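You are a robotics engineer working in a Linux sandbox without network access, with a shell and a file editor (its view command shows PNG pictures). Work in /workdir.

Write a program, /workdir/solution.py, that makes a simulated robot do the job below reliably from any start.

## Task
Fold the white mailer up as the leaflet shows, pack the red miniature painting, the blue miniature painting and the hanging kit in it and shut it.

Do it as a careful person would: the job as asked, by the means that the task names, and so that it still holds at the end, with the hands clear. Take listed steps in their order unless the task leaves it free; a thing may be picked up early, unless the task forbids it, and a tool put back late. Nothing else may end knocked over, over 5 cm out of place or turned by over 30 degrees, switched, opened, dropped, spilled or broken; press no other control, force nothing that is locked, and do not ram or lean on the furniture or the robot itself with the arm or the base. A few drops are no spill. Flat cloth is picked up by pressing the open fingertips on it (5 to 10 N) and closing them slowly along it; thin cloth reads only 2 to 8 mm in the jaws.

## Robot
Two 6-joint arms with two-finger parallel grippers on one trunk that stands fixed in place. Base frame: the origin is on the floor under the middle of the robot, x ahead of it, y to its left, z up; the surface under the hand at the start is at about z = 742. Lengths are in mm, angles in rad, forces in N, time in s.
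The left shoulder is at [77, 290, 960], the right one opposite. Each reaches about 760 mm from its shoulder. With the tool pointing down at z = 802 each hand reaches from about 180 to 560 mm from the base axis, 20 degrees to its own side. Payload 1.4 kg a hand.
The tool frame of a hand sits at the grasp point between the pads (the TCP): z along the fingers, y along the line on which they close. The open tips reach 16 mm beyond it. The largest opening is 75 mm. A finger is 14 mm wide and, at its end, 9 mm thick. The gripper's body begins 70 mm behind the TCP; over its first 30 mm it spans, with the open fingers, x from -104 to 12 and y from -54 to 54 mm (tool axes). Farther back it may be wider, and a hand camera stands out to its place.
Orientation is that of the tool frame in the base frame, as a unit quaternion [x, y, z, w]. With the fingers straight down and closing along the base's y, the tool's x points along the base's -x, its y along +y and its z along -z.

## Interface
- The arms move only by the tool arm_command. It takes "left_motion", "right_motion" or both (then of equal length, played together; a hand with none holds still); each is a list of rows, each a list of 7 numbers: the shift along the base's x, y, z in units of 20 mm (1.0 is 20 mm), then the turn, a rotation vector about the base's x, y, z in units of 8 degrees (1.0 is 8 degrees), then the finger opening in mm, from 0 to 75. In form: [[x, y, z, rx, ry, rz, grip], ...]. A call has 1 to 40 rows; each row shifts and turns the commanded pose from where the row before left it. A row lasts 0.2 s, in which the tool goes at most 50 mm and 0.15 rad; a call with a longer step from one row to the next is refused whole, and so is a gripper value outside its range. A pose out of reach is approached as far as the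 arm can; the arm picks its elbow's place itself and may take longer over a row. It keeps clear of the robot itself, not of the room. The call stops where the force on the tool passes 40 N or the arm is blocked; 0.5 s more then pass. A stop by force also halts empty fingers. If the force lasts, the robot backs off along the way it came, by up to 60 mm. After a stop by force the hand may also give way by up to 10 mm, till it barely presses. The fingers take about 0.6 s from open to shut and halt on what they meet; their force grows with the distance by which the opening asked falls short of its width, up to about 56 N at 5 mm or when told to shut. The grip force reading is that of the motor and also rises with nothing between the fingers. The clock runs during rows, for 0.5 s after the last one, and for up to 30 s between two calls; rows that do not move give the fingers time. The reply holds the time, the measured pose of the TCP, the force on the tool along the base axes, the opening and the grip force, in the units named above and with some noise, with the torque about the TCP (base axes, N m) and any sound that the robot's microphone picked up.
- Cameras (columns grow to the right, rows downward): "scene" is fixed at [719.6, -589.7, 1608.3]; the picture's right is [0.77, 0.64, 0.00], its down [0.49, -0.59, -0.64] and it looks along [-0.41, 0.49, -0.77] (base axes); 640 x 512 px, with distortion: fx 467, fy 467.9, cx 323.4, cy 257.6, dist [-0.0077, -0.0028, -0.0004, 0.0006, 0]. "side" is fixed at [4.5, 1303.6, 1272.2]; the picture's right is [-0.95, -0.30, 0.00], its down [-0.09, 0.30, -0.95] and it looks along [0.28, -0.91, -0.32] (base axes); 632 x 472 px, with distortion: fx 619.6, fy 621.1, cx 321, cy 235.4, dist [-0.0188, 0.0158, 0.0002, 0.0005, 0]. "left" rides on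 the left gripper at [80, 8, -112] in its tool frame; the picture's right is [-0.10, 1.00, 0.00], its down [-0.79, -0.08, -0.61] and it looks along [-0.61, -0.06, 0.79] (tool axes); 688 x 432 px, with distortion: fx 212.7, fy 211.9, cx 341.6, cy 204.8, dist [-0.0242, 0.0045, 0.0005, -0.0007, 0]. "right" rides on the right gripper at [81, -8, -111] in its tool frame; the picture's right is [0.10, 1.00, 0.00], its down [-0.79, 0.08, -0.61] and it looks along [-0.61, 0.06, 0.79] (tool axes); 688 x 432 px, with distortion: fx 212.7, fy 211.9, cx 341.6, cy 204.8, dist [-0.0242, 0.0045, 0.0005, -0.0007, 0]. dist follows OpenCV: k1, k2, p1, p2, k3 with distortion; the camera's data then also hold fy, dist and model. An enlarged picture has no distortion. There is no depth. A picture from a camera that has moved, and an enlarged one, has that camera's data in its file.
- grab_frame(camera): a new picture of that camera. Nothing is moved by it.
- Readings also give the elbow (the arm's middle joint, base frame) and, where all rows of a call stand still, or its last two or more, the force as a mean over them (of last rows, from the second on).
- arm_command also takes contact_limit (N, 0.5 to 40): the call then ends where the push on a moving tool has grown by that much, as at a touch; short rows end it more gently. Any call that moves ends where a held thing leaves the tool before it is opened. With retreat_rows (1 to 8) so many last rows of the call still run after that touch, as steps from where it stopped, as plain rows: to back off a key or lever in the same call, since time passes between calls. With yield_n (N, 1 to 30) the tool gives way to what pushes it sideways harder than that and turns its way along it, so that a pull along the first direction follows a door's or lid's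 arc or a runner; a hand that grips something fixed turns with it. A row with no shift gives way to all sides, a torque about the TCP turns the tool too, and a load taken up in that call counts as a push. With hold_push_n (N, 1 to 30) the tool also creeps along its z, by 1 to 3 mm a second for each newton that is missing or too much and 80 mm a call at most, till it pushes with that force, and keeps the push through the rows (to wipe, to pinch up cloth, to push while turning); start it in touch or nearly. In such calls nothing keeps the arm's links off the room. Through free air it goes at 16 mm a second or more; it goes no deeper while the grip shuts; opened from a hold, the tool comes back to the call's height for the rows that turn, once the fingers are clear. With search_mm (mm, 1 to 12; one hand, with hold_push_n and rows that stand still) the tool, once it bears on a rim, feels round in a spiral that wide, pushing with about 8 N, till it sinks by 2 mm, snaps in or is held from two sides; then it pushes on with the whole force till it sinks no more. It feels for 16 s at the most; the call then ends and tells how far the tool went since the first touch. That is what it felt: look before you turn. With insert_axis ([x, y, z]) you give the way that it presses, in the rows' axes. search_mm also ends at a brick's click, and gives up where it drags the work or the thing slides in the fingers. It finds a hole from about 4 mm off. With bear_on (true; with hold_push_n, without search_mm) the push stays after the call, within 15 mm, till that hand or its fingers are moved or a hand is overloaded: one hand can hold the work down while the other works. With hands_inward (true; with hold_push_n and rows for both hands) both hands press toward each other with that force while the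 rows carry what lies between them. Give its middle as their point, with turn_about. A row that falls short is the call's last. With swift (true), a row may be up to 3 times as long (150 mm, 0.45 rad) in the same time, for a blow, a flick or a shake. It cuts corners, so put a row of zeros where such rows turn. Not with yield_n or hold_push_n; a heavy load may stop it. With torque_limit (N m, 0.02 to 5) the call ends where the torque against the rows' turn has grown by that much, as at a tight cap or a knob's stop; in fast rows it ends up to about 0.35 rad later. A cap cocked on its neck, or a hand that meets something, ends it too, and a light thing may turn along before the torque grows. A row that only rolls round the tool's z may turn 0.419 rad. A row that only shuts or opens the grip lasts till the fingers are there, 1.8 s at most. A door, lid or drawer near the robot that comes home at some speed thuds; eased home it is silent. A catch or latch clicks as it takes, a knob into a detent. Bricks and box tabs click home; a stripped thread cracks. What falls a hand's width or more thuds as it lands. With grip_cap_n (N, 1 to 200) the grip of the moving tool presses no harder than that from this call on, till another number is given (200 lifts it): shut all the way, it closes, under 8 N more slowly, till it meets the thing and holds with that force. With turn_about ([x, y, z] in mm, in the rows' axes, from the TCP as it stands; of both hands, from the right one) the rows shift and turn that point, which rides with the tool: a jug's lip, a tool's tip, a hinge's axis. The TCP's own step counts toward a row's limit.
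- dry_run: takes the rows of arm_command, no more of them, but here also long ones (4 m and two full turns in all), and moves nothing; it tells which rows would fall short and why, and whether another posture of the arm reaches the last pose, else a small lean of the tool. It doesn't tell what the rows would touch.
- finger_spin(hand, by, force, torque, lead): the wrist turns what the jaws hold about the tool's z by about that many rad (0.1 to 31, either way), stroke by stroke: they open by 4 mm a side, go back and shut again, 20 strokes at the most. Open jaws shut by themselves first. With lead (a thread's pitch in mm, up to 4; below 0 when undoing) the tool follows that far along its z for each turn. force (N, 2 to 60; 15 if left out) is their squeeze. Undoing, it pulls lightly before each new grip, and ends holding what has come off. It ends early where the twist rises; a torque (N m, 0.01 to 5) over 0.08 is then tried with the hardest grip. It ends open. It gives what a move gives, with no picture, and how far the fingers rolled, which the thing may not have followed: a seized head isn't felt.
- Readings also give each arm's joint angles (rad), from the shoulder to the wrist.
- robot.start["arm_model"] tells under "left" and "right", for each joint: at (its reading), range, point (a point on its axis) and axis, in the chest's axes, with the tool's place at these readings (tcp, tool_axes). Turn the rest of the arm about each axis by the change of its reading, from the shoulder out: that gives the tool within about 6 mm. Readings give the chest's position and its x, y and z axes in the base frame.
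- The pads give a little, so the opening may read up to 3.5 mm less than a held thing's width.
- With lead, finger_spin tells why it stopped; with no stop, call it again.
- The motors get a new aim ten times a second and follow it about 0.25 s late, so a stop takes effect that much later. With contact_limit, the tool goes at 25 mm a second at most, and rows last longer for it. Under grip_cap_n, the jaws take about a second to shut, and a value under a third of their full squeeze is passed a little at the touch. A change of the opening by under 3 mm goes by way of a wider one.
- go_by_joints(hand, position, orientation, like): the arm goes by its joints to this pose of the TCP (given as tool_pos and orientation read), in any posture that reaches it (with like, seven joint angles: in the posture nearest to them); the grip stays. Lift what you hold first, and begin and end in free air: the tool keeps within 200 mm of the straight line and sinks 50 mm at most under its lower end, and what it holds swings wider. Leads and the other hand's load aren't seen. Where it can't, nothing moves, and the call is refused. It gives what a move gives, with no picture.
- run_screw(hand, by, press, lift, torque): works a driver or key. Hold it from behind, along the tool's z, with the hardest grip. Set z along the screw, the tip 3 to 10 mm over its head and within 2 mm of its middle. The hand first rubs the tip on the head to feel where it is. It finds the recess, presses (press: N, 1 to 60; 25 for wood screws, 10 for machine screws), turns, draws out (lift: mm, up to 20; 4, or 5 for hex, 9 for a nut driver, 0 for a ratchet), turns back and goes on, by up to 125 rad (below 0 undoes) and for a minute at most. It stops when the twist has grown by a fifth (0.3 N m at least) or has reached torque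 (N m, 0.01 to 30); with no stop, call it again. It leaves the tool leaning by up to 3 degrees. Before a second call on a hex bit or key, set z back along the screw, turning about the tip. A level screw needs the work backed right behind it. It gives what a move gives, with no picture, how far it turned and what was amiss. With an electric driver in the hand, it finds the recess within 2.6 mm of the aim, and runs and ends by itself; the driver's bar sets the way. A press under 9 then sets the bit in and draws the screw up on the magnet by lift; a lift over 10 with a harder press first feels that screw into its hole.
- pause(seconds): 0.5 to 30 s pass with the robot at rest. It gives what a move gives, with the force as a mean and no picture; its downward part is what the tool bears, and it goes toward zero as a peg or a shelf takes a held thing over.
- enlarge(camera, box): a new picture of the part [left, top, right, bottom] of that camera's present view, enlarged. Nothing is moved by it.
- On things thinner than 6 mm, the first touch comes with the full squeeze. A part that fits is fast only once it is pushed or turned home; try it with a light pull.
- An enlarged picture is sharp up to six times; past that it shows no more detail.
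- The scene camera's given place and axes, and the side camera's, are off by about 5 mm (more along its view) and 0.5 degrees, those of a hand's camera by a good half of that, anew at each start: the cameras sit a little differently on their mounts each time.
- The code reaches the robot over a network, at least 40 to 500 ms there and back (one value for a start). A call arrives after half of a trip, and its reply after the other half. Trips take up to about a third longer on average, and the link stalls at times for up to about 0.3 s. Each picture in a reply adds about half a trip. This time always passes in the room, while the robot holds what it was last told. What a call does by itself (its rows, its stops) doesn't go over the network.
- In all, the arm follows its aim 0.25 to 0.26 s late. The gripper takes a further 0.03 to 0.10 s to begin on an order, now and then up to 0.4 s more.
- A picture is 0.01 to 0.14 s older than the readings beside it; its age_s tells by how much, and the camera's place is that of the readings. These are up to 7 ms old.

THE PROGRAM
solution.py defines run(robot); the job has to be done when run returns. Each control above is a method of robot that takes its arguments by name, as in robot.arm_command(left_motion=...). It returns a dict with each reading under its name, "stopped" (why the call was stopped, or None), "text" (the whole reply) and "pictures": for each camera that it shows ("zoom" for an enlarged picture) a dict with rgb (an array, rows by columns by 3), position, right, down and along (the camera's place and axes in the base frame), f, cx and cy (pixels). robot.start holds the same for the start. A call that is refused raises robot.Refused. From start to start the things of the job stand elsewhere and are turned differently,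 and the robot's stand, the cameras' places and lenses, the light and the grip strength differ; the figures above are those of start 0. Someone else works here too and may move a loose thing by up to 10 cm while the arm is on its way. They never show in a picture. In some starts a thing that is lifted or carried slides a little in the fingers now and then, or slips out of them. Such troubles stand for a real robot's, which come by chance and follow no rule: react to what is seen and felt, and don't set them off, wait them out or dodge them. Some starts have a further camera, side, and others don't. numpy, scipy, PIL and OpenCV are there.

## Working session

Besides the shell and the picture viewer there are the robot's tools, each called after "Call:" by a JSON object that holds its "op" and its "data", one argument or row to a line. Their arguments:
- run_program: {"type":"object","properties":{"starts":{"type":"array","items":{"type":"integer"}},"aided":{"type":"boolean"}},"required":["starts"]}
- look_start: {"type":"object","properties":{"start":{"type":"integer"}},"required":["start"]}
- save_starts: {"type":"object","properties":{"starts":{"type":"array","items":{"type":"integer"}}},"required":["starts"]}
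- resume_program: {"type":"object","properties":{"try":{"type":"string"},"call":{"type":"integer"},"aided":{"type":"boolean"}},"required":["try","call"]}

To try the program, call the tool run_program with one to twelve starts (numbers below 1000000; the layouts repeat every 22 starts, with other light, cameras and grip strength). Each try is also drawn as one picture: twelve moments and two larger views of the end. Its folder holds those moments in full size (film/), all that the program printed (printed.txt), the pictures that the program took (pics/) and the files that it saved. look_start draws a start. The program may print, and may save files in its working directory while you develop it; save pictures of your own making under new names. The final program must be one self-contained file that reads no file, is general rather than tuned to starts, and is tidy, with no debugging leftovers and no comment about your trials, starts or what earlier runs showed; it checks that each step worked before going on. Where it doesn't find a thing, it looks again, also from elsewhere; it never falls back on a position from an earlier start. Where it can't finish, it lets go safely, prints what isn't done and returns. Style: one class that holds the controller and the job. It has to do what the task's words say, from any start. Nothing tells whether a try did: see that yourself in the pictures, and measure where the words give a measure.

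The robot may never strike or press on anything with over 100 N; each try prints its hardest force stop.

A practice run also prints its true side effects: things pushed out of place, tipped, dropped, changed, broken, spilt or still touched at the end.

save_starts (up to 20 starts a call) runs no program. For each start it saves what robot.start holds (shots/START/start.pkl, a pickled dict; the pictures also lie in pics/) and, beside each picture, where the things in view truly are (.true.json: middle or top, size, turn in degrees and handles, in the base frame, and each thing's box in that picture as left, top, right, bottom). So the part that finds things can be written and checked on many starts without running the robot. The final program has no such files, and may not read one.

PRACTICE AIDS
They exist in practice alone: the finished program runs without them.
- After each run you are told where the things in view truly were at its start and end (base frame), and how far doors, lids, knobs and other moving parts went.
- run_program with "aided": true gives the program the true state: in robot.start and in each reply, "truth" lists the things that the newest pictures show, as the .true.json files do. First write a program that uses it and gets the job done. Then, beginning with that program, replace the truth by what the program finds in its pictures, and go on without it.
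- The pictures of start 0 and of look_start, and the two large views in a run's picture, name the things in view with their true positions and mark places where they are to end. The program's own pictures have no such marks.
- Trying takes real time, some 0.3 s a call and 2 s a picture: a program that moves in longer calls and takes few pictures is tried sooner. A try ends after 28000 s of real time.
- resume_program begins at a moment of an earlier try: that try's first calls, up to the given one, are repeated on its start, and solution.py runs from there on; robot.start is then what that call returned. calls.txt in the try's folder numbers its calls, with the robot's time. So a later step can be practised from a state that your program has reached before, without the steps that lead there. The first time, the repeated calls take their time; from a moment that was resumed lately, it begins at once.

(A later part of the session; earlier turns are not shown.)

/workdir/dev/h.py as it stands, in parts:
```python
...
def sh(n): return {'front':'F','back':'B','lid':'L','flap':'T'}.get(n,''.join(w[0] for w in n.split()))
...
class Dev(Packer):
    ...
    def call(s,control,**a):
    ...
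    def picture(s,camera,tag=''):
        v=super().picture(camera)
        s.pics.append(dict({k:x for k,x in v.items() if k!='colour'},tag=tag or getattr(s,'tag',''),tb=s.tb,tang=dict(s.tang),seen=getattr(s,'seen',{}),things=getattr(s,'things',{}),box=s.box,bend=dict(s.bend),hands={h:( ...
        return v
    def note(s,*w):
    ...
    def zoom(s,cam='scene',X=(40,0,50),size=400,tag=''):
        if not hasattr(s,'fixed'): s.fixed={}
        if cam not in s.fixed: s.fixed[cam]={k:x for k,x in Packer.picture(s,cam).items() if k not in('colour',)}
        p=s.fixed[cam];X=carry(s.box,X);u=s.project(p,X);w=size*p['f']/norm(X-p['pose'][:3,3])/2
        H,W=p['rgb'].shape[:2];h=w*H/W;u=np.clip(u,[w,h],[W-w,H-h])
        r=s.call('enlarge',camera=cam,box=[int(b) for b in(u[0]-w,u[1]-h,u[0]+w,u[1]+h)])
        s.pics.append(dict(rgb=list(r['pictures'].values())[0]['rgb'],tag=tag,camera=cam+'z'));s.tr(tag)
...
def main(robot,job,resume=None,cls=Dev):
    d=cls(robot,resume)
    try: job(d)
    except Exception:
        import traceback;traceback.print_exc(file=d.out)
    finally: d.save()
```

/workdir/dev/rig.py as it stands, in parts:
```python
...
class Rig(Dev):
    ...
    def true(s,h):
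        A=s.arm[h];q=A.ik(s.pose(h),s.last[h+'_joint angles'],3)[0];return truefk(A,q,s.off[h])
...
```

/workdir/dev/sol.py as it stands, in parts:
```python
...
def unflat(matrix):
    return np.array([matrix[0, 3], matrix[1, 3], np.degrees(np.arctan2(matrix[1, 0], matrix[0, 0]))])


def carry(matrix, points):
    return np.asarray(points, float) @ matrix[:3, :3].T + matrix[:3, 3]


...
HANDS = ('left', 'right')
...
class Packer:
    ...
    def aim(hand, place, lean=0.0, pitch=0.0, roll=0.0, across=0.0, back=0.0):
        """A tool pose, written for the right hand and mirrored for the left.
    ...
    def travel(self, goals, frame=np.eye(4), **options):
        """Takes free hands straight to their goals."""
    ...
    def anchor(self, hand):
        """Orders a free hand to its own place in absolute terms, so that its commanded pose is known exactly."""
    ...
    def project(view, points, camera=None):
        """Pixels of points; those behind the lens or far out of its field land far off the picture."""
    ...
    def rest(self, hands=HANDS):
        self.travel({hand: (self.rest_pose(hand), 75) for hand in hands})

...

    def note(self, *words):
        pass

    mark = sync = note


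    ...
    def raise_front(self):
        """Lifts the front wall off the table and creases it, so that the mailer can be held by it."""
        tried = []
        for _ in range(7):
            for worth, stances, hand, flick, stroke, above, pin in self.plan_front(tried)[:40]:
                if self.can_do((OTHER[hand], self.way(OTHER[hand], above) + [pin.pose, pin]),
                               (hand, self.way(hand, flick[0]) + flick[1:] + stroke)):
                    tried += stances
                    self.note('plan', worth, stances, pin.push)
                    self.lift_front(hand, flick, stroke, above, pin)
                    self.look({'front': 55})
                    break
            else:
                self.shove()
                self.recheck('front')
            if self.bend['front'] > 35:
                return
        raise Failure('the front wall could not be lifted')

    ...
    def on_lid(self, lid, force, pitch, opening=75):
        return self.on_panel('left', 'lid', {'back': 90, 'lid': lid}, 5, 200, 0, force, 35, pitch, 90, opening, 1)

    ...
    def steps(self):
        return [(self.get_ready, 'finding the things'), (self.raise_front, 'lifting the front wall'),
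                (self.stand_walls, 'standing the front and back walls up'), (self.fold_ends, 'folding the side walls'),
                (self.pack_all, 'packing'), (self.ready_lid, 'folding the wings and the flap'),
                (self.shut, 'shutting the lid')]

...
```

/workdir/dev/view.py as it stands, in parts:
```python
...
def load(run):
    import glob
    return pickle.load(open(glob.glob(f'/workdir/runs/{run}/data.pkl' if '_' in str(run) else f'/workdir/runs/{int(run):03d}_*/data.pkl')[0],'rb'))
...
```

```bash
cd /workdir; cat src/e_goods.py src/f_lid.py src/g_job.py; cat dev/mk.py; cat solution.py
```

```text
    # ------------------------------------------------------------ handling the goods

    def grasp(self, hand, turn, lean):
        """The tool's pose in the frame of one of the goods, with the jaws across its short side."""
        return flat(0, 0, turn) @ self.aim(hand, (0, 0, 3 + abs(lean) / 12), lean, 0, 90)

    def elbow_room(self, hand, goal, card):
        """How good a pose is for taking or laying a thing. The far side of the table is shunned: the leaflet is there."""
        hull = self.hull(hand, goal, 75)
        if hull is None:
            return -99.0
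        far = max((points[:, 1] - 0.35 * points[:, 2]).max() + radius for points, radius in hull.values())
        room = min(15, self.gap(hull, card) + 10, *(self.margin(hand, goal @ up(-back), 75) for back in (0, 80)))
        return room - max(0, far - 590) / 8

    def best_grasp(self, hand, place, leans, card):
        """The grasp that leaves the arm most room, and that room; of equal ones, that with the first lean."""
        grasps = [self.grasp(hand, turn, lean) for lean in leans for turn in (0, 180)]
        return max(((self.elbow_room(hand, place @ grasp, card), grasp) for grasp in grasps), key=lambda pair: pair[0])

    def seek(self, names):
        """Finds goods on the table, from more and more viewpoints."""
        missing = list(names)
        for stand in (REST, ((400, 380, 230), -10, 0, 0), ((200, 380, 230), 10, 15, 45), ((420, 330, 200), 0, -15, 90)):
            self.travel({hand: (self.aim(hand, *stand), 75) for hand in HANDS})
            views = [self.picture(camera) for camera in (*HANDS, 'scene')]
            for name in missing[:]:
                fits = [fit for fit in (self.spot(view, name) for view in views) if fit and fit[1] < 6]
                if fits:
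                    self.goods[name] = min(fits, key=lambda fit: fit[1])[0]
                    missing.remove(name)
            if not missing:
                return
        raise Failure(f'the {missing[0]} is not to be seen')

    def pick(self, name, packing):
        """Picks up one of the goods. Tells the hand, the grasp, and whether that is one for packing it."""
        card = self.card({})
        for _ in range(7):
            place = self.goods[name]
            hand = 'left' if place[0, 3] < self.box[0, 3] else 'right'
            room, grasp = self.best_grasp(hand, place, PACKING_LEANS, card)
            if not packing or room < 4:
                grasp = self.best_grasp(hand, place, LEANS, card)[1]
            self.travel({hand: (up(10) @ place @ grasp @ up(-80), 75)})
            fit = self.spot(self.picture(hand), name)
            if not fit or fit[1] > 4:
                self.seek([name])
                continue
            x, y, turn = unflat(inv(place) @ fit[0])
            self.goods[name] = place @ flat(x, y, wrap(turn, 180))
            self.note('spotted', name, unflat(fit[0]), fit[1], room)
            if np.hypot(x, y) > 25 or abs(wrap(turn, 180)) > 25:
                continue
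            goal = self.goods[name] @ grasp
            self.move({hand: goal @ up(-32)}, settle=1)
            self.move({hand: goal}, step=12)
            self.jaws(hand, 0, 25)
            self.load = hand, name, grasp
            self.move({hand: up(20) @ goal}, step=12)
            if self.holds():
                return hand, grasp, packing and room >= 4
            self.lay(goal)
        raise Failure(f'the {name} could not be picked up')

    def holds(self):
        hand, name, _ = self.load
        return abs(self.reading[f'{hand}_width'] + 1.5 - GOODS[name][0][1]) < 5

    def lay(self, goal):
        """Sets the held thing down on the table and draws the hand away."""
        hand = self.load[0]
        self.move({hand: goal}, step=15)
        self.jaws(hand, 75)
        self.load = None
        self.move({hand: [goal @ up(-30), up(20) @ goal @ up(-70)]})

    def parking(self, hand, name, grasp):
        """The tool's pose for laying one of the goods on a free part of the table, well to the side."""
        others = [place[:2, 3] for other, place in self.goods.items() if other != name]
        card, choices = self.card({}), []
        points = np.concatenate([points[:, :2] for points, _ in card.values()])
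        for spot in itertools.product((-400, -460, -520, -580) if hand == 'left' else (535, 580), range(320, 521, 50)):
            free = min(norm(points - spot, axis=1).min() - 80, *(norm(other - spot) - 105 for other in others), 15)
            for heading in -SIGN[hand] * np.array([70, 110, 30]) if free > -20 else ():
                place = up(1) @ flat(*spot, heading)
                room = min(free, self.best_grasp(hand, place, PACKING_LEANS[:1], card)[0])
                choices += [(min(room, self.elbow_room(hand, goal, card)), goal)
                            for goal in (place @ grasp, place @ flat(0, 0, 180) @ grasp)]
            if choices and max(room for room, _ in choices) >= 15:
                break
        if not choices:
            raise Failure(f'there is no free place for the {name}')
        self.note('parking', max(room for room, _ in choices))
        return max(choices, key=lambda choice: choice[0])[1]

    def park(self):
        """Puts the held thing aside."""
        hand = self.load[0]
        goal = self.parking(*self.load)
        self.move({hand: up(25) @ self.where(hand)})
        self.travel({hand: up(45) @ goal})
        self.lay(goal if self.holds() else up(40) @ goal)

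    def clear_table(self):
        """Puts aside those goods that lie where the mailer is going to be turned and folded."""
        for _ in range(8):
            self.seek(GOODS)
            near = [name for name, place in self.goods.items() if -340 < place[0, 3] < 500]
            if not near:
                return
            self.pick(near[0], False)
            self.park()
        raise Failure('the table could not be cleared for folding')

    def lies_inside(self, hand, name, layer):
        """Tells whether the hand's camera sees the thing inside the mailer."""
        fit = self.spot(self.picture(hand), name, CARD + 16 * layer)
        self.note('inside', name, fit and (unflat(inv(self.box) @ fit[0]), fit[1]))
        return bool(fit) and (np.abs(unflat(inv(self.box) @ fit[0])[:2]) < (65, 42)).all()

    def pack(self, name, layer):
        """Lays one of the goods on the pile in the middle of the mailer."""
        for _ in range(5):
            self.seek([name])
            hand, grasp, suitable = self.pick(name, True)
            if not suitable:
                self.park()
                continue
            goal = max((pose(spin('x', 7) @ spin('z', turn), (SIGN[hand] * 4, 11, 3)) @ grasp for turn in (0, 180)),
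                       key=lambda goal: SIGN[hand] * goal[0, 0])
            beside, over, above = (pose(np.eye(3), (SIGN[hand] * x, y, z)) @ goal
                                   for x, y, z in ((230, -10, 25), (180, -10, 92), (0, 0, 92)))
            self.travel({hand: beside}, self.box)
            if self.holds():
                self.move({hand: [over, above]}, self.box, settle=1)
                self.note('above')
                if self.holds():
                    self.move({hand: [up(CARD + 16 * layer + height) @ goal for height in (10, -2)]}, self.box, step=12)
                    self.note('laid')
                    self.jaws(hand, GOODS[name][0][1] + 8)
                self.load = None
                self.move({hand: [up(CARD) @ above, (up(20) @ above, 75)]}, self.box, step=20, grip_cap_n=200)
                if self.lies_inside(hand, name, layer):
                    del self.goods[name]
                    self.recheck('back')
                    return
            self.load = None
            self.move({hand: (up(20) @ over, 75)}, self.box, grip_cap_n=200)
        raise Failure(f'the {name} could not be packed')



    # ------------------------------------------------------------ shutting

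    def astride(self, hand, name, bend, x, y, lean):
        """The pose with an upright panel between the jaws and the fingertips at a point of the flat blank."""
        motion = self.panel_poses({**self.bend, **bend})[name]
        return motion @ pose(spin('x', -90), (0, y, 0)) @ self.aim(hand, (x, 0, 0), lean, 0, 90)

    def crease_wing(self, hand):
        """Breaks the wing's crease by turning it in the jaws."""
        def at(angle, back=0):
            return self.astride(hand, f'{hand} wing', {f'{hand} wing': angle}, 112, 186, 55) @ up(-back)

        self.travel({hand: (at(0, 75), 60)}, self.box)
        self.move({hand: at(0)}, self.box, settle=1)
        self.jaws(hand, 0, 20)
        self.move({hand: [at(25), at(52), at(52), at(24)]}, self.box, turn=.1)
        self.move({hand: [(at(24), 60), at(24), at(24), at(24, 75)]}, self.box, grip_cap_n=200)
        self.bend[f'{hand} wing'] = 20
        self.note('wing creased')

    def fold_wing(self, hand):
        """Swings the wing round with the near finger of the open jaws, then squeezes it against the lid."""
        def at(angle, force, off=0, x=131):
            return self.on_panel(hand, 'right wing', {'right wing': angle}, x, 186, off, force, 58, 0, 90, 75, -1)

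        def around(x, y, opening):
            return flat(0, y) @ self.astride(hand, 'lid', {}, x, 186, 58), opening

        if self.bend[f'{hand} wing'] < 12:
            self.crease_wing(hand)
        start = self.bend[f'{hand} wing']
        self.travel({hand: at(start, 0, 18, 190)}, self.box)
        self.move({hand: at(start, 0, 18)}, self.box, settle=1)
        self.move({hand: [at(start, 0)] + [at(*stop) for stop in ((45, 1.8), (75, 2.7), (105, 3.4), (135, 4))
                                           if stop[0] > start]}, self.box, step=12)
        self.note('wing swept')
        self.move({hand: [around(46, 0, opening) for opening in (60, 40, 20)]}, self.box, step=8)
        self.jaws(hand, 0, 15)
        self.call('pause', seconds=4)
        self.note('wing over')
        self.move({hand: [around(46, 0, 75)] * 4 + [around(x, -33, 75) for x in (46, 80, 170)]},
                  self.box, grip_cap_n=200)
        self.note('wing set')

    def crease_flap(self, hand):
        """Bends the flap over by turning it in the jaws."""
        def at(angle, back=0, lid=0):
            return self.astride(hand, 'flap', {'flap': angle, 'lid': self.bend['lid'] + lid}, 48, 268, 42) @ up(-back)

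        start = self.bend['flap']
        self.travel({hand: (at(start, 70), 60)}, self.box)
        self.move({hand: at(start)}, self.box, settle=1)
        self.jaws(hand, 0, 20)
        self.move({hand: [at(angle, 0, lid) for angle, lid in ((20, 0), (40, -3), (65, -6), (91, -10))
                          if angle > start or angle > 90]}, self.box, turn=.1)
        self.call('pause', seconds=30)
        self.note('flap over')
        self.move({hand: [at(52), (at(52), 60), at(52), at(52), at(52, 70)]}, self.box, grip_cap_n=200)
        self.note('flap set')

    def fold_until(self, hand, name, fold, wanted, enough):
        """Folds one of the lid's panels till it stays at about the wanted angle, and finds out where it stays."""
        for _ in range(3):
            if self.bend[name] < wanted - 8:
                fold(hand)
                self.look({'lid': self.bend['lid'], name: wanted}, [hand])
        if self.bend[name] < enough:
            raise Failure(f'the {name} does not stay folded')

    def ready_lid(self):
        """Folds the wings and the flap in, while the other hand holds the front wall."""
        for hand in HANDS[::-1]:
            self.grab_front(OTHER[hand], CLOSE_BY)
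            self.fold_until(hand, f'{hand} wing', self.fold_wing, 102, 84)
            if hand == 'left':
                self.fold_until(hand, 'flap', self.crease_flap, 50, 35)
            self.let_go(OTHER[hand])
            self.recheck('lid')
            self.mark(f'{hand} wing')

    def corner(self, lid, flap, near, far, gaps=(0, 0), forces=(0, 0), lean=45, x=5):
        """A stop with the left jaws astride the flap's crease: one fingertip on the flap, the other on the lid."""
        poses = self.panel_poses({**self.bend, 'back': 90, 'lid': lid, 'flap': flap})
        first, second = (carry(poses[name], (0, 240.5 + along, -CARD / 2 - gap))
                         for name, along, gap in zip(('flap', 'lid'), (near, -far), gaps))
        chord, push = second - first, forces[0] * poses['flap'][:3, 2] + forces[1] * poses['lid'][:3, 2]
        frame = pose(spin('x', np.degrees(np.arctan2(chord[2], chord[1]))), (first + second) / 2)
        opening = min(75, norm(chord))
        goal = frame @ self.aim('left', (x, (opening - norm(chord)) / 2, 0), lean, 0, 90, 0, 6)
        return Stop(goal, opening, push, opening / 2 * (forces[1] - forces[0]) / (sum(forces) + 0.01))

    def on_lid(self, lid, force, pitch, opening=75):
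        return self.on_panel('left', 'lid', {'back': 90, 'lid': lid}, 5, 200, 0, force, 35, pitch, 90, opening, 1)

    def lower_lid(self):
        """The left jaws take the lid and its flap down by their corner; the right fingers back the mailer."""
        def on_flap(lid, flap, along, force, lean, off=0, x=5):
            return self.on_panel('left', 'flap', {'back': 90, 'lid': lid, 'flap': flap}, x, 240.5 + along, off, force,
                                 lean, -3, 90, 75, -1)

        def backing(x, off):
            return self.touch('right', np.array([x, 58 + off, 22]), np.array([0, 1, 0]), 0, 58, -10)

        self.travel({'right': backing(130, 20), 'left': on_flap(-6, 50, 46, 0, 48, 20, 110)}, self.box)
        self.move({'right': backing(10, 14), 'left': on_flap(-6, 50, 46, 0, 48, 20)}, self.box)
        self.move({'right': backing(10, 2)}, self.box, step=6, settle=1)
        self.note('backed')
        stops = [on_flap(*stop) for stop in ((-6, 53, 46, 0, 48), (1, 63, 46, 1.4, 48), (6, 76, 46, 2.6, 48),
                                             (6, 90, 45, 3.8, 46), (3, 104, 44, 4.6, 45))]
        stops += [self.corner(*stop) for stop in ((5, 120, 50, 32, (0, 5), (5.5, 0)), (22, 128, 49, 38, (0, 0), (6, 4.5)),
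                                                  (38, 128, 47, 43, (0, 0), (6, 4)), (52, 128, 43, 45, (0, 0), (6, 4.5)),
                                                  (64, 126, 37, 45, (0, 0), (6, 5)))]
        for number, stop in enumerate(stops + [self.on_lid(69, 4, 20, 60), self.on_lid(79, 4, 8), self.on_lid(85, 5, 4)]):
            self.move({'left': stop}, self.box, step=10, turn=.08)
            self.note(f'lid {number}')
        self.call('pause', seconds=5)
        self.move({'right': [backing(10, 15), backing(130, 25)],
                   'left': [self.on_lid(87, 0, 4), up(60) @ self.on_lid(87, 0, 4).pose]}, self.box, step=15)

    def press_lid(self):
        self.travel({'left': (up(25) @ self.on_lid(self.bend['lid'] - 3, 0, 8).pose, 75)}, self.box)
        self.move({'left': [self.on_lid(self.bend['lid'], 2, 8), self.on_lid(90, 10, 4)]}, self.box, step=8)
        self.call('pause', seconds=5)
        self.move({'left': [self.on_lid(90, 0, 4), up(60) @ self.on_lid(90, 0, 4).pose]}, self.box, step=15)

    def shut(self):
        """Brings the lid down between the side walls, with its wings and its flap inside."""
        for _ in range(4):
            if self.bend['lid'] > 62:
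                self.press_lid()
            else:
                self.lower_lid()
            self.bend['flap'] = 87
            self.look({'lid': 92})
            if self.bend['back'] + self.bend['lid'] > 176:
                return
            self.recheck('flap', 'left wing', 'right wing')
        raise Failure('the lid does not shut')


    # ------------------------------------------------------------ the job

    def get_ready(self):
        for hand in HANDS:
            self.anchor(hand)
        if not any(self.calibrate() for _ in range(3)):
            raise Failure('the cameras could not be matched with the arms')
        self.sync()
        self.clear_table()
        self.recheck()

    def pack_all(self):
        for layer, name in enumerate(GOODS):
            self.pack(name, layer)

    def let_all_go(self):
        """Sets down what is held and takes the hands clear."""
        if self.load and self.holds():
            self.park()
        self.play({hand: [(self.read_pose(hand), None), *[(self.read_pose(hand), 75)] * 4,
                          (up(30) @ self.read_pose(hand) @ up(-60), 75)] for hand in HANDS}, step=15, grip_cap_n=200)
        self.rest()

    def steps(self):
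        return [(self.get_ready, 'finding the things'), (self.raise_front, 'lifting the front wall'),
                (self.stand_walls, 'standing the front and back walls up'), (self.fold_ends, 'folding the side walls'),
                (self.pack_all, 'packing'), (self.ready_lid, 'folding the wings and the flap'),
                (self.shut, 'shutting the lid')]

    def work(self):
        steps = self.steps()
        try:
            while steps:
                steps[0][0]()
                self.mark(steps.pop(0)[0].__name__)
        except (Failure, self.robot.Refused) as failure:
            print(f'Stopped: {failure}. Not done: {", ".join(words for _, words in steps)}.')
            with contextlib.suppress(Failure, self.robot.Refused):
                self.let_all_go()
        else:
            print('The mailer is folded, packed and shut.')


def run(robot):
    Packer(robot).work()
import glob
src=''.join(open(f).read() for f in sorted(glob.glob('/workdir/src/*.py')))
open('/workdir/dev/sol.py','w').write(src)
import sys; sys.path.insert(0,'/workdir/dev')
from h import *
def run(robot): main(robot,job)
def job(d):
    d.BLIND=1
    d.work()
```

```bash
cd /workdir; cp -r src /tmp/src_089; cat > dev/final.py <<'EOF'
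"""Builds the self-contained solution from src/."""
import glob, re, sys
src = ''.join(open(f).read() for f in sorted(glob.glob('/workdir/src/*.py')))
src = src.replace("self.mark(steps.pop(0)[0].__name__)", "steps.pop(0)")
src = src.replace("""    def note(self, *words):
        pass

    mark = sync = note
""", "")
src = re.sub(r"^ *self\.(note|mark|sync)\(.*\)\n", "", src, flags=re.M)
src = src.replace("for number, stop in enumerate(stops + [self.on_lid(69, 4, 20, 60), self.on_lid(79, 4, 8), self.on_lid(85, 5, 4)]):",
                  "for stop in stops + [self.on_lid(69, 4, 20, 60), self.on_lid(79, 4, 8), self.on_lid(85, 5, 4)]:")
src = src.replace("for worth, stances, hand, flick", "for _, stances, hand, flick")
src = re.sub(r"\n{3,}(    [#d@])", r"\n\n\1", src)
src = re.sub(r"([^\n])\n(    # -----)", r"\1\n\n\2", src)
open(sys.argv[1] if len(sys.argv) > 1 else '/workdir/solution.py', 'w').write(src)
compile(src, 'solution.py', 'exec')
print(len(src.splitlines()), 'lines; long:', sum(len(l) > 120 for l in src.splitlines()))
EOF
cp solution.py dev/wrapper.py; python3 dev/final.py /tmp/final_try.py; python3 -m pyflakes /tmp/final_try.py 2>&1 | head; ls runs | tail -15; ls runs/*089_start48* ; cat dev/h.py
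```

```text
1591 lines; long: 16
python3.13: No module named pyflakes
088_start11
088_start3
088_start5
089_start46
089_start48
089_start50
089_start52
089_start54
089_start56
089_start57
089_start58
089_start59
089_start60
089_start61
089_start62
calls.txt
data.pkl
film
film.png
log.txt
pics
printed.txt
solution.py
import sys,os,glob,pickle,subprocess
sys.path.insert(0,'/workdir/dev')
from sol import *
np.set_printoptions(precision=1,suppress=True,linewidth=170)
NAMES={'front wall':'front','back wall':'back','lid flap':'flap','tuck flap':'flap','lid':'lid'}
def pname(n):
    n=n.replace('white mailer','').strip()
    return NAMES.get(n,n.replace('outer wall','outer').replace('inner wall','inner').replace('wall top','top').replace('lid wing','wing'))
def sh(n): return {'front':'F','back':'B','lid':'L','flap':'T'}.get(n,''.join(w[0] for w in n.split()))
def room(t): return inv(ROOM)@pose(spin('z',t['yaw']),[*t['centre'][:2],742])
class Dev(Packer):
    clicks=0
    KEEP=('robot','out','pics','marks')
    def __init__(s,robot,resume=None):
        s.out=open('log.txt','w',buffering=1);sys.stdout=s.out;s.pics=[];s.marks={}
        if resume:
            run,name=resume;f=glob.glob(f'/workdir/runs/{run:03d}_*/marks.pkl' if isinstance(run,int) else f'/workdir/runs/{run}*/marks.pkl')[0]
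            s.marks=pickle.load(open(f,'rb'));s.__dict__.update(pickle.loads(s.marks[name]));s.robot=robot
            if not isinstance(s.adrift,set): s.adrift=set(HANDS)
            old=dict(s.reading);s.reading.update({k:v for k,v in robot.start.items() if k!='pictures'})
            print('resumed',name,s.n,[norm(np.subtract(old[h+'_tool_pos'],s.reading[h+'_tool_pos'])).round(1) for h in HANDS])
            s.marks={k:v for k,v in s.marks.items() if pickle.loads(v)['n']<=s.n}
        else:
            super().__init__(robot);s.cams=list(robot.start['pictures']);s.n=0;s.tb=None;s.tang={}
    def rebase(s,n):
        s.n=n;s.adrift=set(HANDS);s.grip={h:75 for h in HANDS};s.command={h:s.read_pose(h) for h in HANDS};s.look()
    def mark(s,name):
        s.marks[name]=pickle.dumps({k:v for k,v in s.__dict__.items() if k not in s.KEEP});print(f'== {name} call {s.n} t={s.reading["time"]}')
        pickle.dump(s.marks,open('marks.pkl','wb'))
    def call(s,control,**a):
        r=super().call(control,**a);s.n+=1;s.last=r if control!='grab_frame' else None
        extra=[l for l in r.get('text','').split('\n') if any(w in l for w in('sound','short by','hear','click','thud'))]
        if control!='dry_run' and (r.get('stopped') or extra): print('   !!',s.n,r.get('stopped'),extra)
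        if r.get('truth'):
            t=r['truth'];s.seen={pname(x['name']):x['now'] for x in t if 'now' in x};s.tang.update(s.seen)
            for x in t:
                if x['name']=='white mailer': s.tb=room(x);s.tilt=x['tilt']
            s.things={x['name']:x for x in t}
        return r
    def picture(s,camera,tag=''):
        v=super().picture(camera)
        s.pics.append(dict({k:x for k,x in v.items() if k!='colour'},tag=tag or getattr(s,'tag',''),tb=s.tb,tang=dict(s.tang),seen=getattr(s,'seen',{}),things=getattr(s,'things',{}),box=s.box,bend=dict(s.bend),hands={h:(s.where(h),s.reading[h+'_width']) for h in HANDS}))
        return v
    def note(s,*w):
        if w[0]=='seen':
            f=w[1];s.pics[-1]['exp']=w[2]
            if s.tb is None: return print(f'   seen ev{f.evidence:.0f} s{f.share:.2f}',unflat(f.box).round(),*[f'{sh(k)}:{f.bend[k]:.0f}' for k in {'back':0,**w[2]}])
            e=unflat(inv(getattr(s,'gauge',np.eye(4))@s.tb)@f.box);bad=[f'{sh(k)}{s.tang[k]:.0f}:{f.bend[k]-s.tang[k]:+.0f}' for k in PANELS if k in s.tang and abs(f.bend[k]-s.tang[k])>(2.5 if k=='back' else 8)]
            if bad or max(abs(e))>3 or f.share<.42: print(f'   SEEN L{s.nl} ev{f.evidence:.0f} s{f.share:.2f}',e.round(),*bad)
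            return
        if len(w)==1 and isinstance(w[0],str):
            if getattr(s,'REP',1): s.rep(w[0])
            return s.see(w[0],**getattr(s,'K',dict(X=(0,0,60),size=560)))
        if len(w)==2 and isinstance(w[1],str) and w[1] in HANDS: return s.rep(w[0],[w[1]])
        print('  ',*[round(x,2) if isinstance(x,float) else x for x in w])
    def zoom(s,cam='scene',X=(40,0,50),size=400,tag=''):
        if not hasattr(s,'fixed'): s.fixed={}
        if cam not in s.fixed: s.fixed[cam]={k:x for k,x in Packer.picture(s,cam).items() if k not in('colour',)}
        p=s.fixed[cam];X=carry(s.box,X);u=s.project(p,X);w=size*p['f']/norm(X-p['pose'][:3,3])/2
        H,W=p['rgb'].shape[:2];h=w*H/W;u=np.clip(u,[w,h],[W-w,H-h])
        r=s.call('enlarge',camera=cam,box=[int(b) for b in(u[0]-w,u[1]-h,u[0]+w,u[1]+h)])
        s.pics.append(dict(rgb=list(r['pictures'].values())[0]['rgb'],tag=tag,camera=cam+'z'));s.tr(tag)
    def close_up(s,cam,tag):
        if not hasattr(s,'fixed'): s.fixed={}
        if cam not in s.fixed: s.fixed[cam]={k:x for k,x in Packer.picture(s,cam).items() if k not in('colour',)}
        p=s.fixed[cam];X=carry(s.box,(0,50,40));u=s.project(p,X);w=680*p['f']/norm(X-p['pose'][:3,3])/2
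        H,W=p['rgb'].shape[:2];h=w*H/W;u=np.clip(u,[w,h],[W-w,H-h])
        r=s.call('enlarge',camera=cam,box=[int(b) for b in(u[0]-w,u[1]-h,u[0]+w,u[1]+h)])
        v=dict(list(r['pictures'].values())[0],camera=cam)
        v['pose']=inv(ROOM)@pose(Rotation.from_matrix(np.array([v['right'],v['down'],v['along']]).T).as_matrix(),v['position'])
        s.pics.append(dict(v,tag=tag,tb=s.tb,tang=dict(s.tang),seen=getattr(s,'seen',{}),things=getattr(s,'things',{}),box=s.box,bend=dict(s.bend)))
    def tr(s,tag=''):
        if s.tb is None: return
        print(f'    #{len(s.pics)-1} {tag}',*[f'{sh(k)}={v:.0f}'+('' if k in s.seen else '?') for k,v in s.tang.items() if abs(v)>=1],'| dM',unflat(inv(s.box)@getattr(s,'gauge',np.eye(4))@s.tb),f'tilt{s.tilt}' if s.tilt else '')
    def see(s,tag='',cam='side',**k):
        if cam=='side' and 'side' not in getattr(s,'cams',['side']): cam='scene'
        if getattr(s,'BLIND',0) and tag!='look': return s.tr(tag)
        old=dict(s.tang)
        if cam in('side','scene'):
            s.zoom(cam,tag=tag,**k);ch={sh(k):(old[k],v) for k,v in s.tang.items() if abs(v-old.get(k,v))>4}
            if ch: print('STALE',ch)
        else: s.picture(cam,tag);s.tr(tag)
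    def rep(s,tag='',hands=HANDS):
        o=[]
        for h in hands:
            P=inv(s.box)@s.where(h);R=(ROOM@s.box)[:3,:3].T
            o.append(f"{h[0]}:{carry(P,(0,0,16))} l{np.degrees(np.arctan2(-SIGN[h]*P[0,2],-P[2,2])):.0f} p{np.degrees(np.arcsin(P[1,2])):.0f} F{R@np.array(s.reading[h+'_ft_force'])} w{s.reading[h+'_width']}")
        print(f"[{s.reading['time']:.0f}] {tag}",*o)
    def sync(s):
        if s.tb is not None: s.gauge=s.box@inv(s.tb)

    def look(s,expected,hands=HANDS):
        s.nl=getattr(s,'nl',0)+1;s.tag=f'L{s.nl} look';s.exp=dict(expected)
        try: super().look(expected,hands)
        finally: s.tag=''
        if s.tb is not None: s.tr('look')

    def save(s):
        pickle.dump(dict(pics=s.pics,gauge=getattr(s,'gauge',None),errors=s.errors),open('data.pkl','wb'));s.out.flush()
def main(robot,job,resume=None,cls=Dev):
    d=cls(robot,resume)
    try: job(d)
    except Exception:
        import traceback;traceback.print_exc(file=d.out)
    finally: d.save()
```

```bash
cd /workdir; cat runs/089_start48/log.txt | cut -c1-220 | head -40; echo; cat runs/089_start62/log.txt | cut -c1-220 | head -60; ls runs/089_start48/film shots | head -60
```

```text
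   calibrated 18 [65.8 69.9 42.9 42.6 26.5 19.8 13.6 18.5 18.  19.8  9.1  7.9 18.3 13.4 27.1  7.4 41.9 23.8] [-17.8 469.3   9.4]
   calibrated 12 [ 31.2  27.7  32.2  24.5  55.   15.8   6.7  21.2  54.8  34.4  75.2 110.6] [-78.9 431.8  23.6]
   !! 66 None ['heard: thud, thud']
   calibrated 12 [29.7 47.1  6.8 53.7 17.9 22.7 38.9 39.9 54.8 37.1 82.2 40.5] [ 19.1 434.6  52.6]
Stopped: the cameras could not be matched with the arms. Not done: finding the things, lifting the front wall, standing the front and back walls up, folding the side walls, packing, folding the wings and the flap, shutti
   !! 87 None ['right hand out of reach, approached as far as the arm can: row 9 (row 9: joint 4 at its end (1 is at the shoulder); short by 5.0 mm and 0.0 rad)']

   calibrated 18 [1.2 1.1 2.3 2.4 1.1 1.9 3.4 2.6 1.6 1.7 2.9 2.9 3.2 1.6 2.8 1.9 2.3 2.5] [-21.3 405.6   6.9]
   spotted blue miniature painting [-266.4  274.4   73.2] 0.96 -1.3
   parking 15
   spotted hanging kit [414.4 433.1  11.2] 1.23 15.0
   parking 15
    #31 look L=4? | dM [-0.9 -0.3  0.1] 
== get_ready call 68 t=119.5
   plan 38.86 [('right', 1, -20, 180), (55, -20, 45)] (0, 0, -24)
[170] flicked l:[-45.4  25.1  -0.7] l51 p-25 F[ 1.7  1.2 22. ] w0.0 r:[ -25.5 -150.2   23.7] l20 p7 F[-3.5  5.  -2.1] w0.1
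    #31 flicked F=16 L=3 | dM [-1.9 -0.2  0.1] 
[176] stroked l:[-45.5  25.3  -0.9] l51 p-25 F[ 0.5 -1.1 21.3] w0.0 r:[ 62.3 -45.4  52.5] l21 p14 F[ 2.9 -8.5  1.5] w0.1
    #31 stroked F=107 L=3 | dM [-0.9 -0.3  0.1] 
    #33 look F=53 lw=-1 L=3? | dM [ 0.2 -0.9 -0.6] 
== raise_front call 88 t=184.7
   drag ('right', 15, 180) 13 20
    #35 look F=53 lw=-1? L=3? | dM [-1.9  0.4  0.3] 
   drag ('right', 30, 0) 10 10
   SEEN L4 ev51 s0.17 [  5. -35. -10.]
   SEEN L4 ev101 s0.17 [ 15. -27.  -9.]
   SEEN L4 ev112 s0.14 [ 16. -28.  -9.]
Stopped: the mailer is not to be seen. Not done: standing the front and back walls up, folding the side walls, packing, folding the wings and the flap, shutting the lid.
runs/089_start48/film:
00_0s.png
01_11s.png
02_28s.png
03_44s.png
04_74s.png
05_81s.png
06_97s.png
07_113s.png
08_138s.png
09_148s.png
10_186s.png
11_196s.png

shots:
0
1
10
11
12
13
14
15
16
17
18
19
2
20
21
22
23
24
25
26
27
28
29
3
30
31
32
33
34
35
36
37
38
39
4
5
6
7
8
9
```

View /workdir/runs/089_start48/film.png

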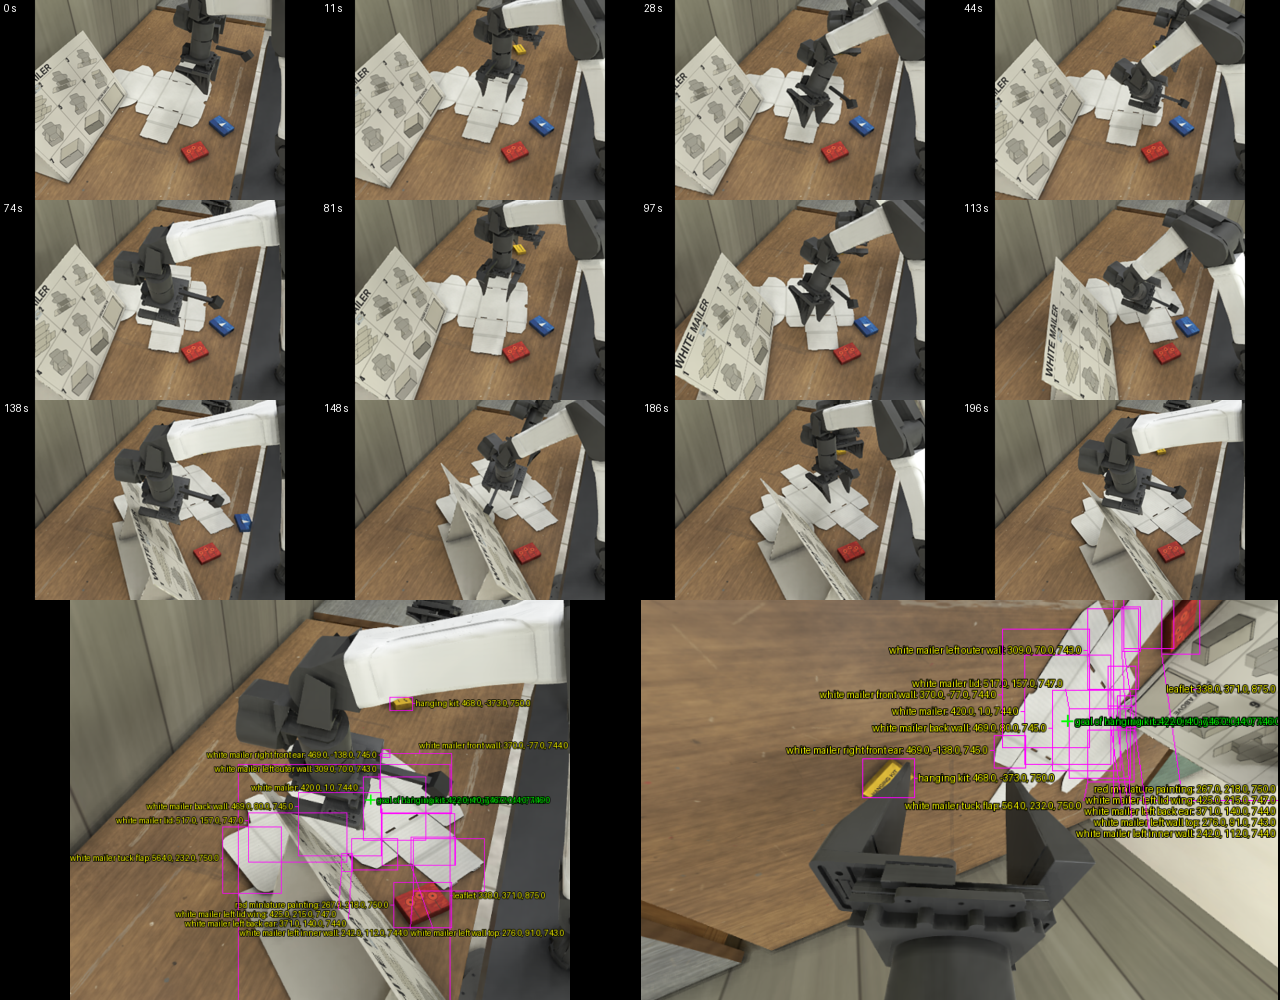

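```bash
cd /workdir; ls shots/4 shots/4/pics; python3 - <<'EOF'
import json,glob
for s in (4,26,18):
    for f in sorted(glob.glob(f'/workdir/shots/{s}/pics/*.true.json'))[:4]:
        d=json.load(open(f))
        t=d if isinstance(d,list) else d.get('things',d)
        for x in t:
            if x['name'] in('leaflet','white mailer') or 'lid' in x['name'] or 'flap' in x['name']:
                print(s,f[-20:],{k:v for k,v in x.items() if k in('name','centre','size','yaw','tilt','now')})
        break
EOF
python3 - <<'EOF'
import cv2,glob,numpy as np
ims=[]
for s in (4,18):
    row=[]
    for c in ('scene','left','side'):
        f=glob.glob(f'/workdir/shots/{s}/pics/*_{c}.png')
        if f:
            im=cv2.imread(f[0]);im=cv2.resize(im,(int(im.shape[1]*500/im.shape[0]),500));row.append(im)
    r=np.hstack(row);ims.append(r)
W=max(i.shape[1] for i in ims)
cv2.imwrite('/workdir/v/a.png',np.vstack([np.pad(i,((0,0),(0,W-i.shape[1]),(0,0))) for i in ims]))
EOF
```

```text
shots/4:
pics
start.pkl

shots/4/pics:
000_left.json
000_left.png
000_left.true.json
000_right.json
000_right.png
000_right.true.json
000_scene.json
000_scene.png
000_scene.true.json
000_side.json
000_side.png
000_side.true.json
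4 s/000_left.true.json {'name': 'white mailer', 'centre': [469.0, -7.0, 744.0], 'size': [186.0, 113.0, 3.0], 'yaw': -89.0, 'tilt': 0}
26 s/000_left.true.json {'name': 'white mailer', 'centre': [469.0, -7.0, 744.0], 'size': [186.0, 113.0, 3.0], 'yaw': -89.0, 'tilt': 0}
18 s/000_left.true.json {'name': 'white mailer', 'centre': [413.0, 9.0, 744.0], 'size': [186.0, 113.0, 3.0], 'yaw': -85.0, 'tilt': 0}
```

View /workdir/v/a.png

```text
The path /workdir/v/a.png does not exist. Please provide a valid path.
```

```bash
cd /workdir; ls -la v | head -5; python3 - <<'EOF'
import cv2,glob,numpy as np,json
ims=[]
for s in (4,18):
    row=[]
    for c in ('scene','left','side'):
        f=glob.glob(f'/workdir/shots/{s}/pics/*_{c}.png')
        if f:
            im=cv2.imread(f[0]);im=cv2.resize(im,(int(im.shape[1]*500/im.shape[0]),500));row.append(im)
    r=np.hstack(row);ims.append(r)
    for f in sorted(glob.glob(f'/workdir/shots/{s}/pics/*.true.json')):
        for x in json.load(open(f)):
            if x['name'] in('leaflet',) or 'lid' in x['name'] or 'flap' in x['name']:
                print(s,f[-20:],{k:v for k,v in x.items() if k in('name','centre','size','yaw','tilt','now')})
W=max(i.shape[1] for i in ims)
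print(cv2.imwrite('/tmp/a.png',np.vstack([np.pad(i,((0,0),(0,W-i.shape[1]),(0,0))) for i in ims])))
EOF
```

```text
-rwxr-xr-x 1 agent agent 469 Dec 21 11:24 vTraceback (most recent call last):
  File "<stdin>", line 12, in <module>
TypeError: string indices must be integers, not 'str'
```

View /tmp/a.png

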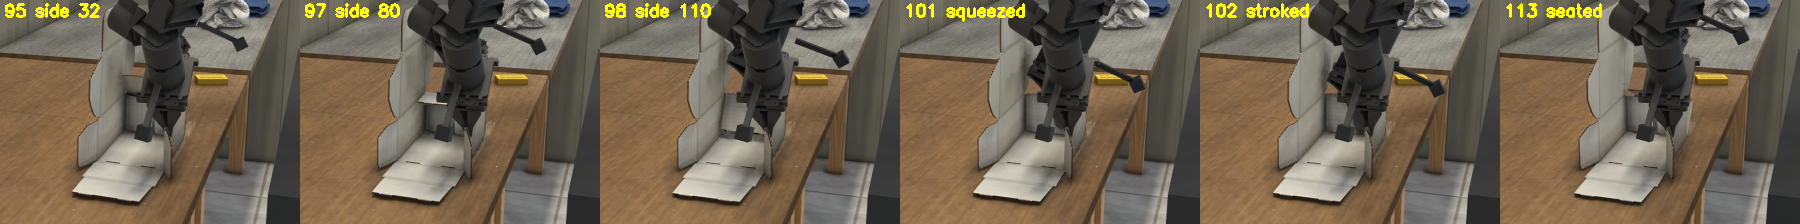

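```bash
cd /workdir; python3 - <<'EOF'
import cv2,glob,numpy as np,json
ims=[]
for s in (4,18):
    row=[]
    for c in ('scene','left','side'):
        f=glob.glob(f'/workdir/shots/{s}/pics/*_{c}.png')
        if f:
            im=cv2.imread(f[0]);im=cv2.resize(im,(int(im.shape[1]*500/im.shape[0]),500));row.append(im)
    r=np.hstack(row);ims.append(r)
    for f in sorted(glob.glob(f'/workdir/shots/{s}/pics/*.true.json')):
        d=json.load(open(f));t=d if isinstance(d,list) else d['things']
        for x in t:
            if x['name'] in('leaflet',) or ('scene' in f and ('lid' in x['name'] or 'flap' in x['name'])):
                print(s,f[-20:],{k:v for k,v in x.items() if k in('name','centre','size','yaw','tilt','now')})
W=max(i.shape[1] for i in ims)
print(cv2.imwrite('/tmp/a.png',np.vstack([np.pad(i,((0,0),(0,W-i.shape[1]),(0,0))) for i in ims])))
EOF
```

```text
True
```

View /tmp/a.png

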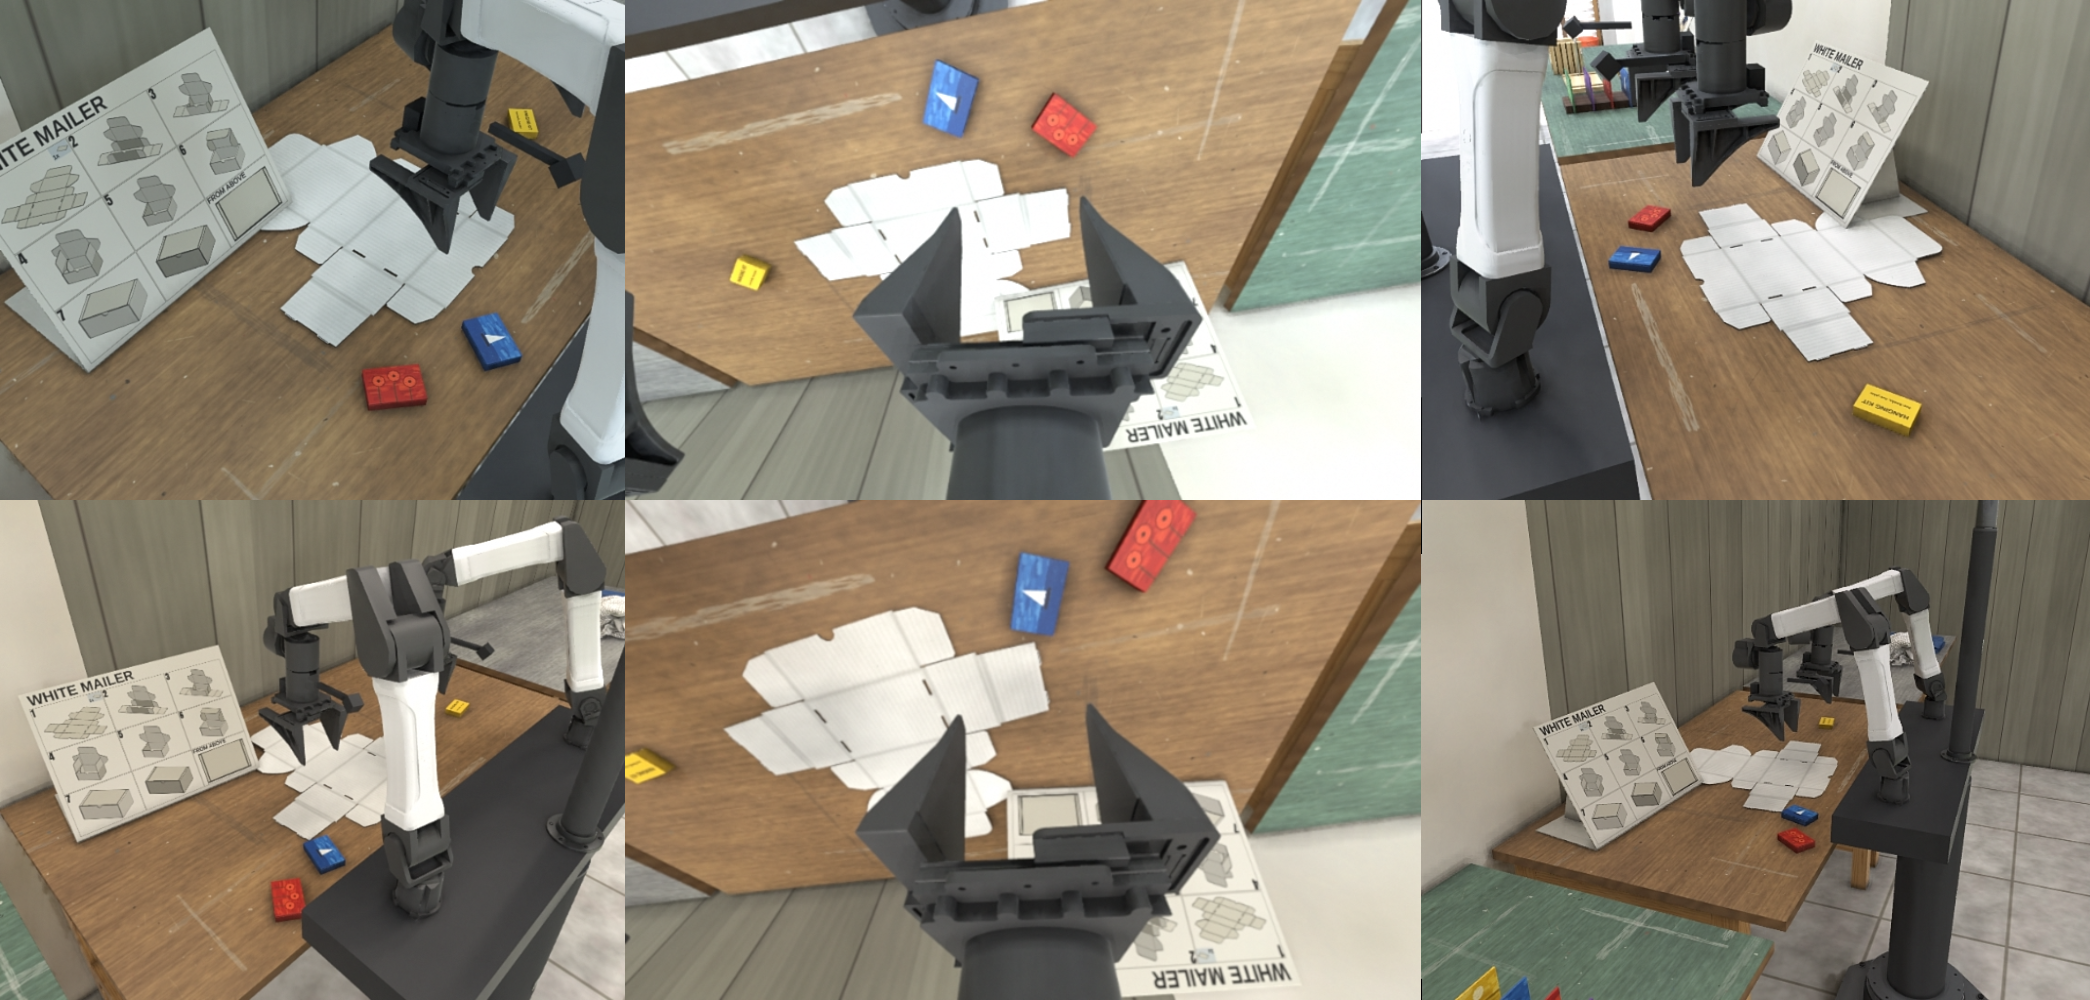

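```bash
cd /workdir; python3 dev/mk.py; cat dev/view.py; cat > solution.py <<'EOF'
import sys; sys.path.insert(0,'/workdir/dev')
from h import *
def run(robot): main(robot,job)
def job(d):
    def st(tag):
        L=d.things.get('leaflet')
        print(tag,d.reading['time'],unflat(d.tb),L and {k:v for k,v in L.items() if k!='box'},{sh(k):v for k,v in d.tang.items() if abs(v)>.2})
    for h in HANDS: d.anchor(h)
    d.picture('left');d.picture('scene');st('0')
    d.box=d.tb
    X=carry(d.box,(-135,195,0))
    for tag,off,stance in (('a',(-10,-70,50),(0,25,0)),('b',(60,-20,45),(-30,10,-60))):
        try:
            d.travel({'left':(d.aim('left',(-(X[0]+off[0]),X[1]+off[1],off[2]),*stance),75)})
        except Failure as e: print(e)
        v=d.picture('left',tag);st(tag)
        u=d.project(v,X);box=[int(b) for b in(u[0]-90,u[1]-60,u[0]+90,u[1]+60)]
        try:
            r=d.call('enlarge',camera='left',box=box);d.pics.append(dict(rgb=list(r['pictures'].values())[0]['rgb'],tag=tag,camera='z'))
        except Exception as e: print(e)
    d.rest()
    for c in d.cams:
        if c not in HANDS: d.zoom(c,(-135,195,10),200,c)
    for i in range(3):
        d.call('pause',seconds=10);d.picture('left');st('p')
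EOF
```

```text
import sys; sys.path.insert(0,'/workdir/dev')
from lib import *
def load(run):
    import glob
    return pickle.load(open(glob.glob(f'/workdir/runs/{run}/data.pkl' if '_' in str(run) else f'/workdir/runs/{int(run):03d}_*/data.pkl')[0],'rb'))
def sheet(ims,cols=3,w=None,name='/tmp/v.png',labels=None):
    w=w or min(640,1920//cols);h=int(w*max(i.shape[0]/i.shape[1] for i in ims))
    rows=-(-len(ims)//cols);S=np.zeros((rows*h,cols*w,3),np.uint8)
    for k,im in enumerate(ims):
        im=cv2.resize(np.ascontiguousarray(im),(w,min(h,int(w*im.shape[0]/im.shape[1]))),interpolation=cv2.INTER_AREA)
        cv2.putText(im,str(labels[k] if labels else k),(4,16),0,0.55,(255,255,0),2)
        S[k//cols*h:k//cols*h+im.shape[0],k%cols*w:k%cols*w+w]=im
    cv2.imwrite(name,S[...,::-1])
if __name__=='__main__':
    D=load(sys.argv[1]);P=D['pics']
    idx=list(range(len(P)))
    if len(sys.argv)>2 and sys.argv[2]!='all':
        a=sys.argv[2]
        idx=eval('idx['+a+']') if ':' in a else ([int(x) for x in a.split(',')] if a[0] in '-0123456789' else [i for i in idx if a in P[i]['tag'] or a==P[i].get('cam',P[i].get('camera'))])
    idx=[i for i in idx if i<len(P)]
    cols=int(sys.argv[3]) if len(sys.argv)>3 else 3
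    sheet([P[i]['rgb'] for i in idx],cols,int(sys.argv[4]) if len(sys.argv)>4 else None,labels=[f"{i} {P[i]['tag']}" for i in idx])
```

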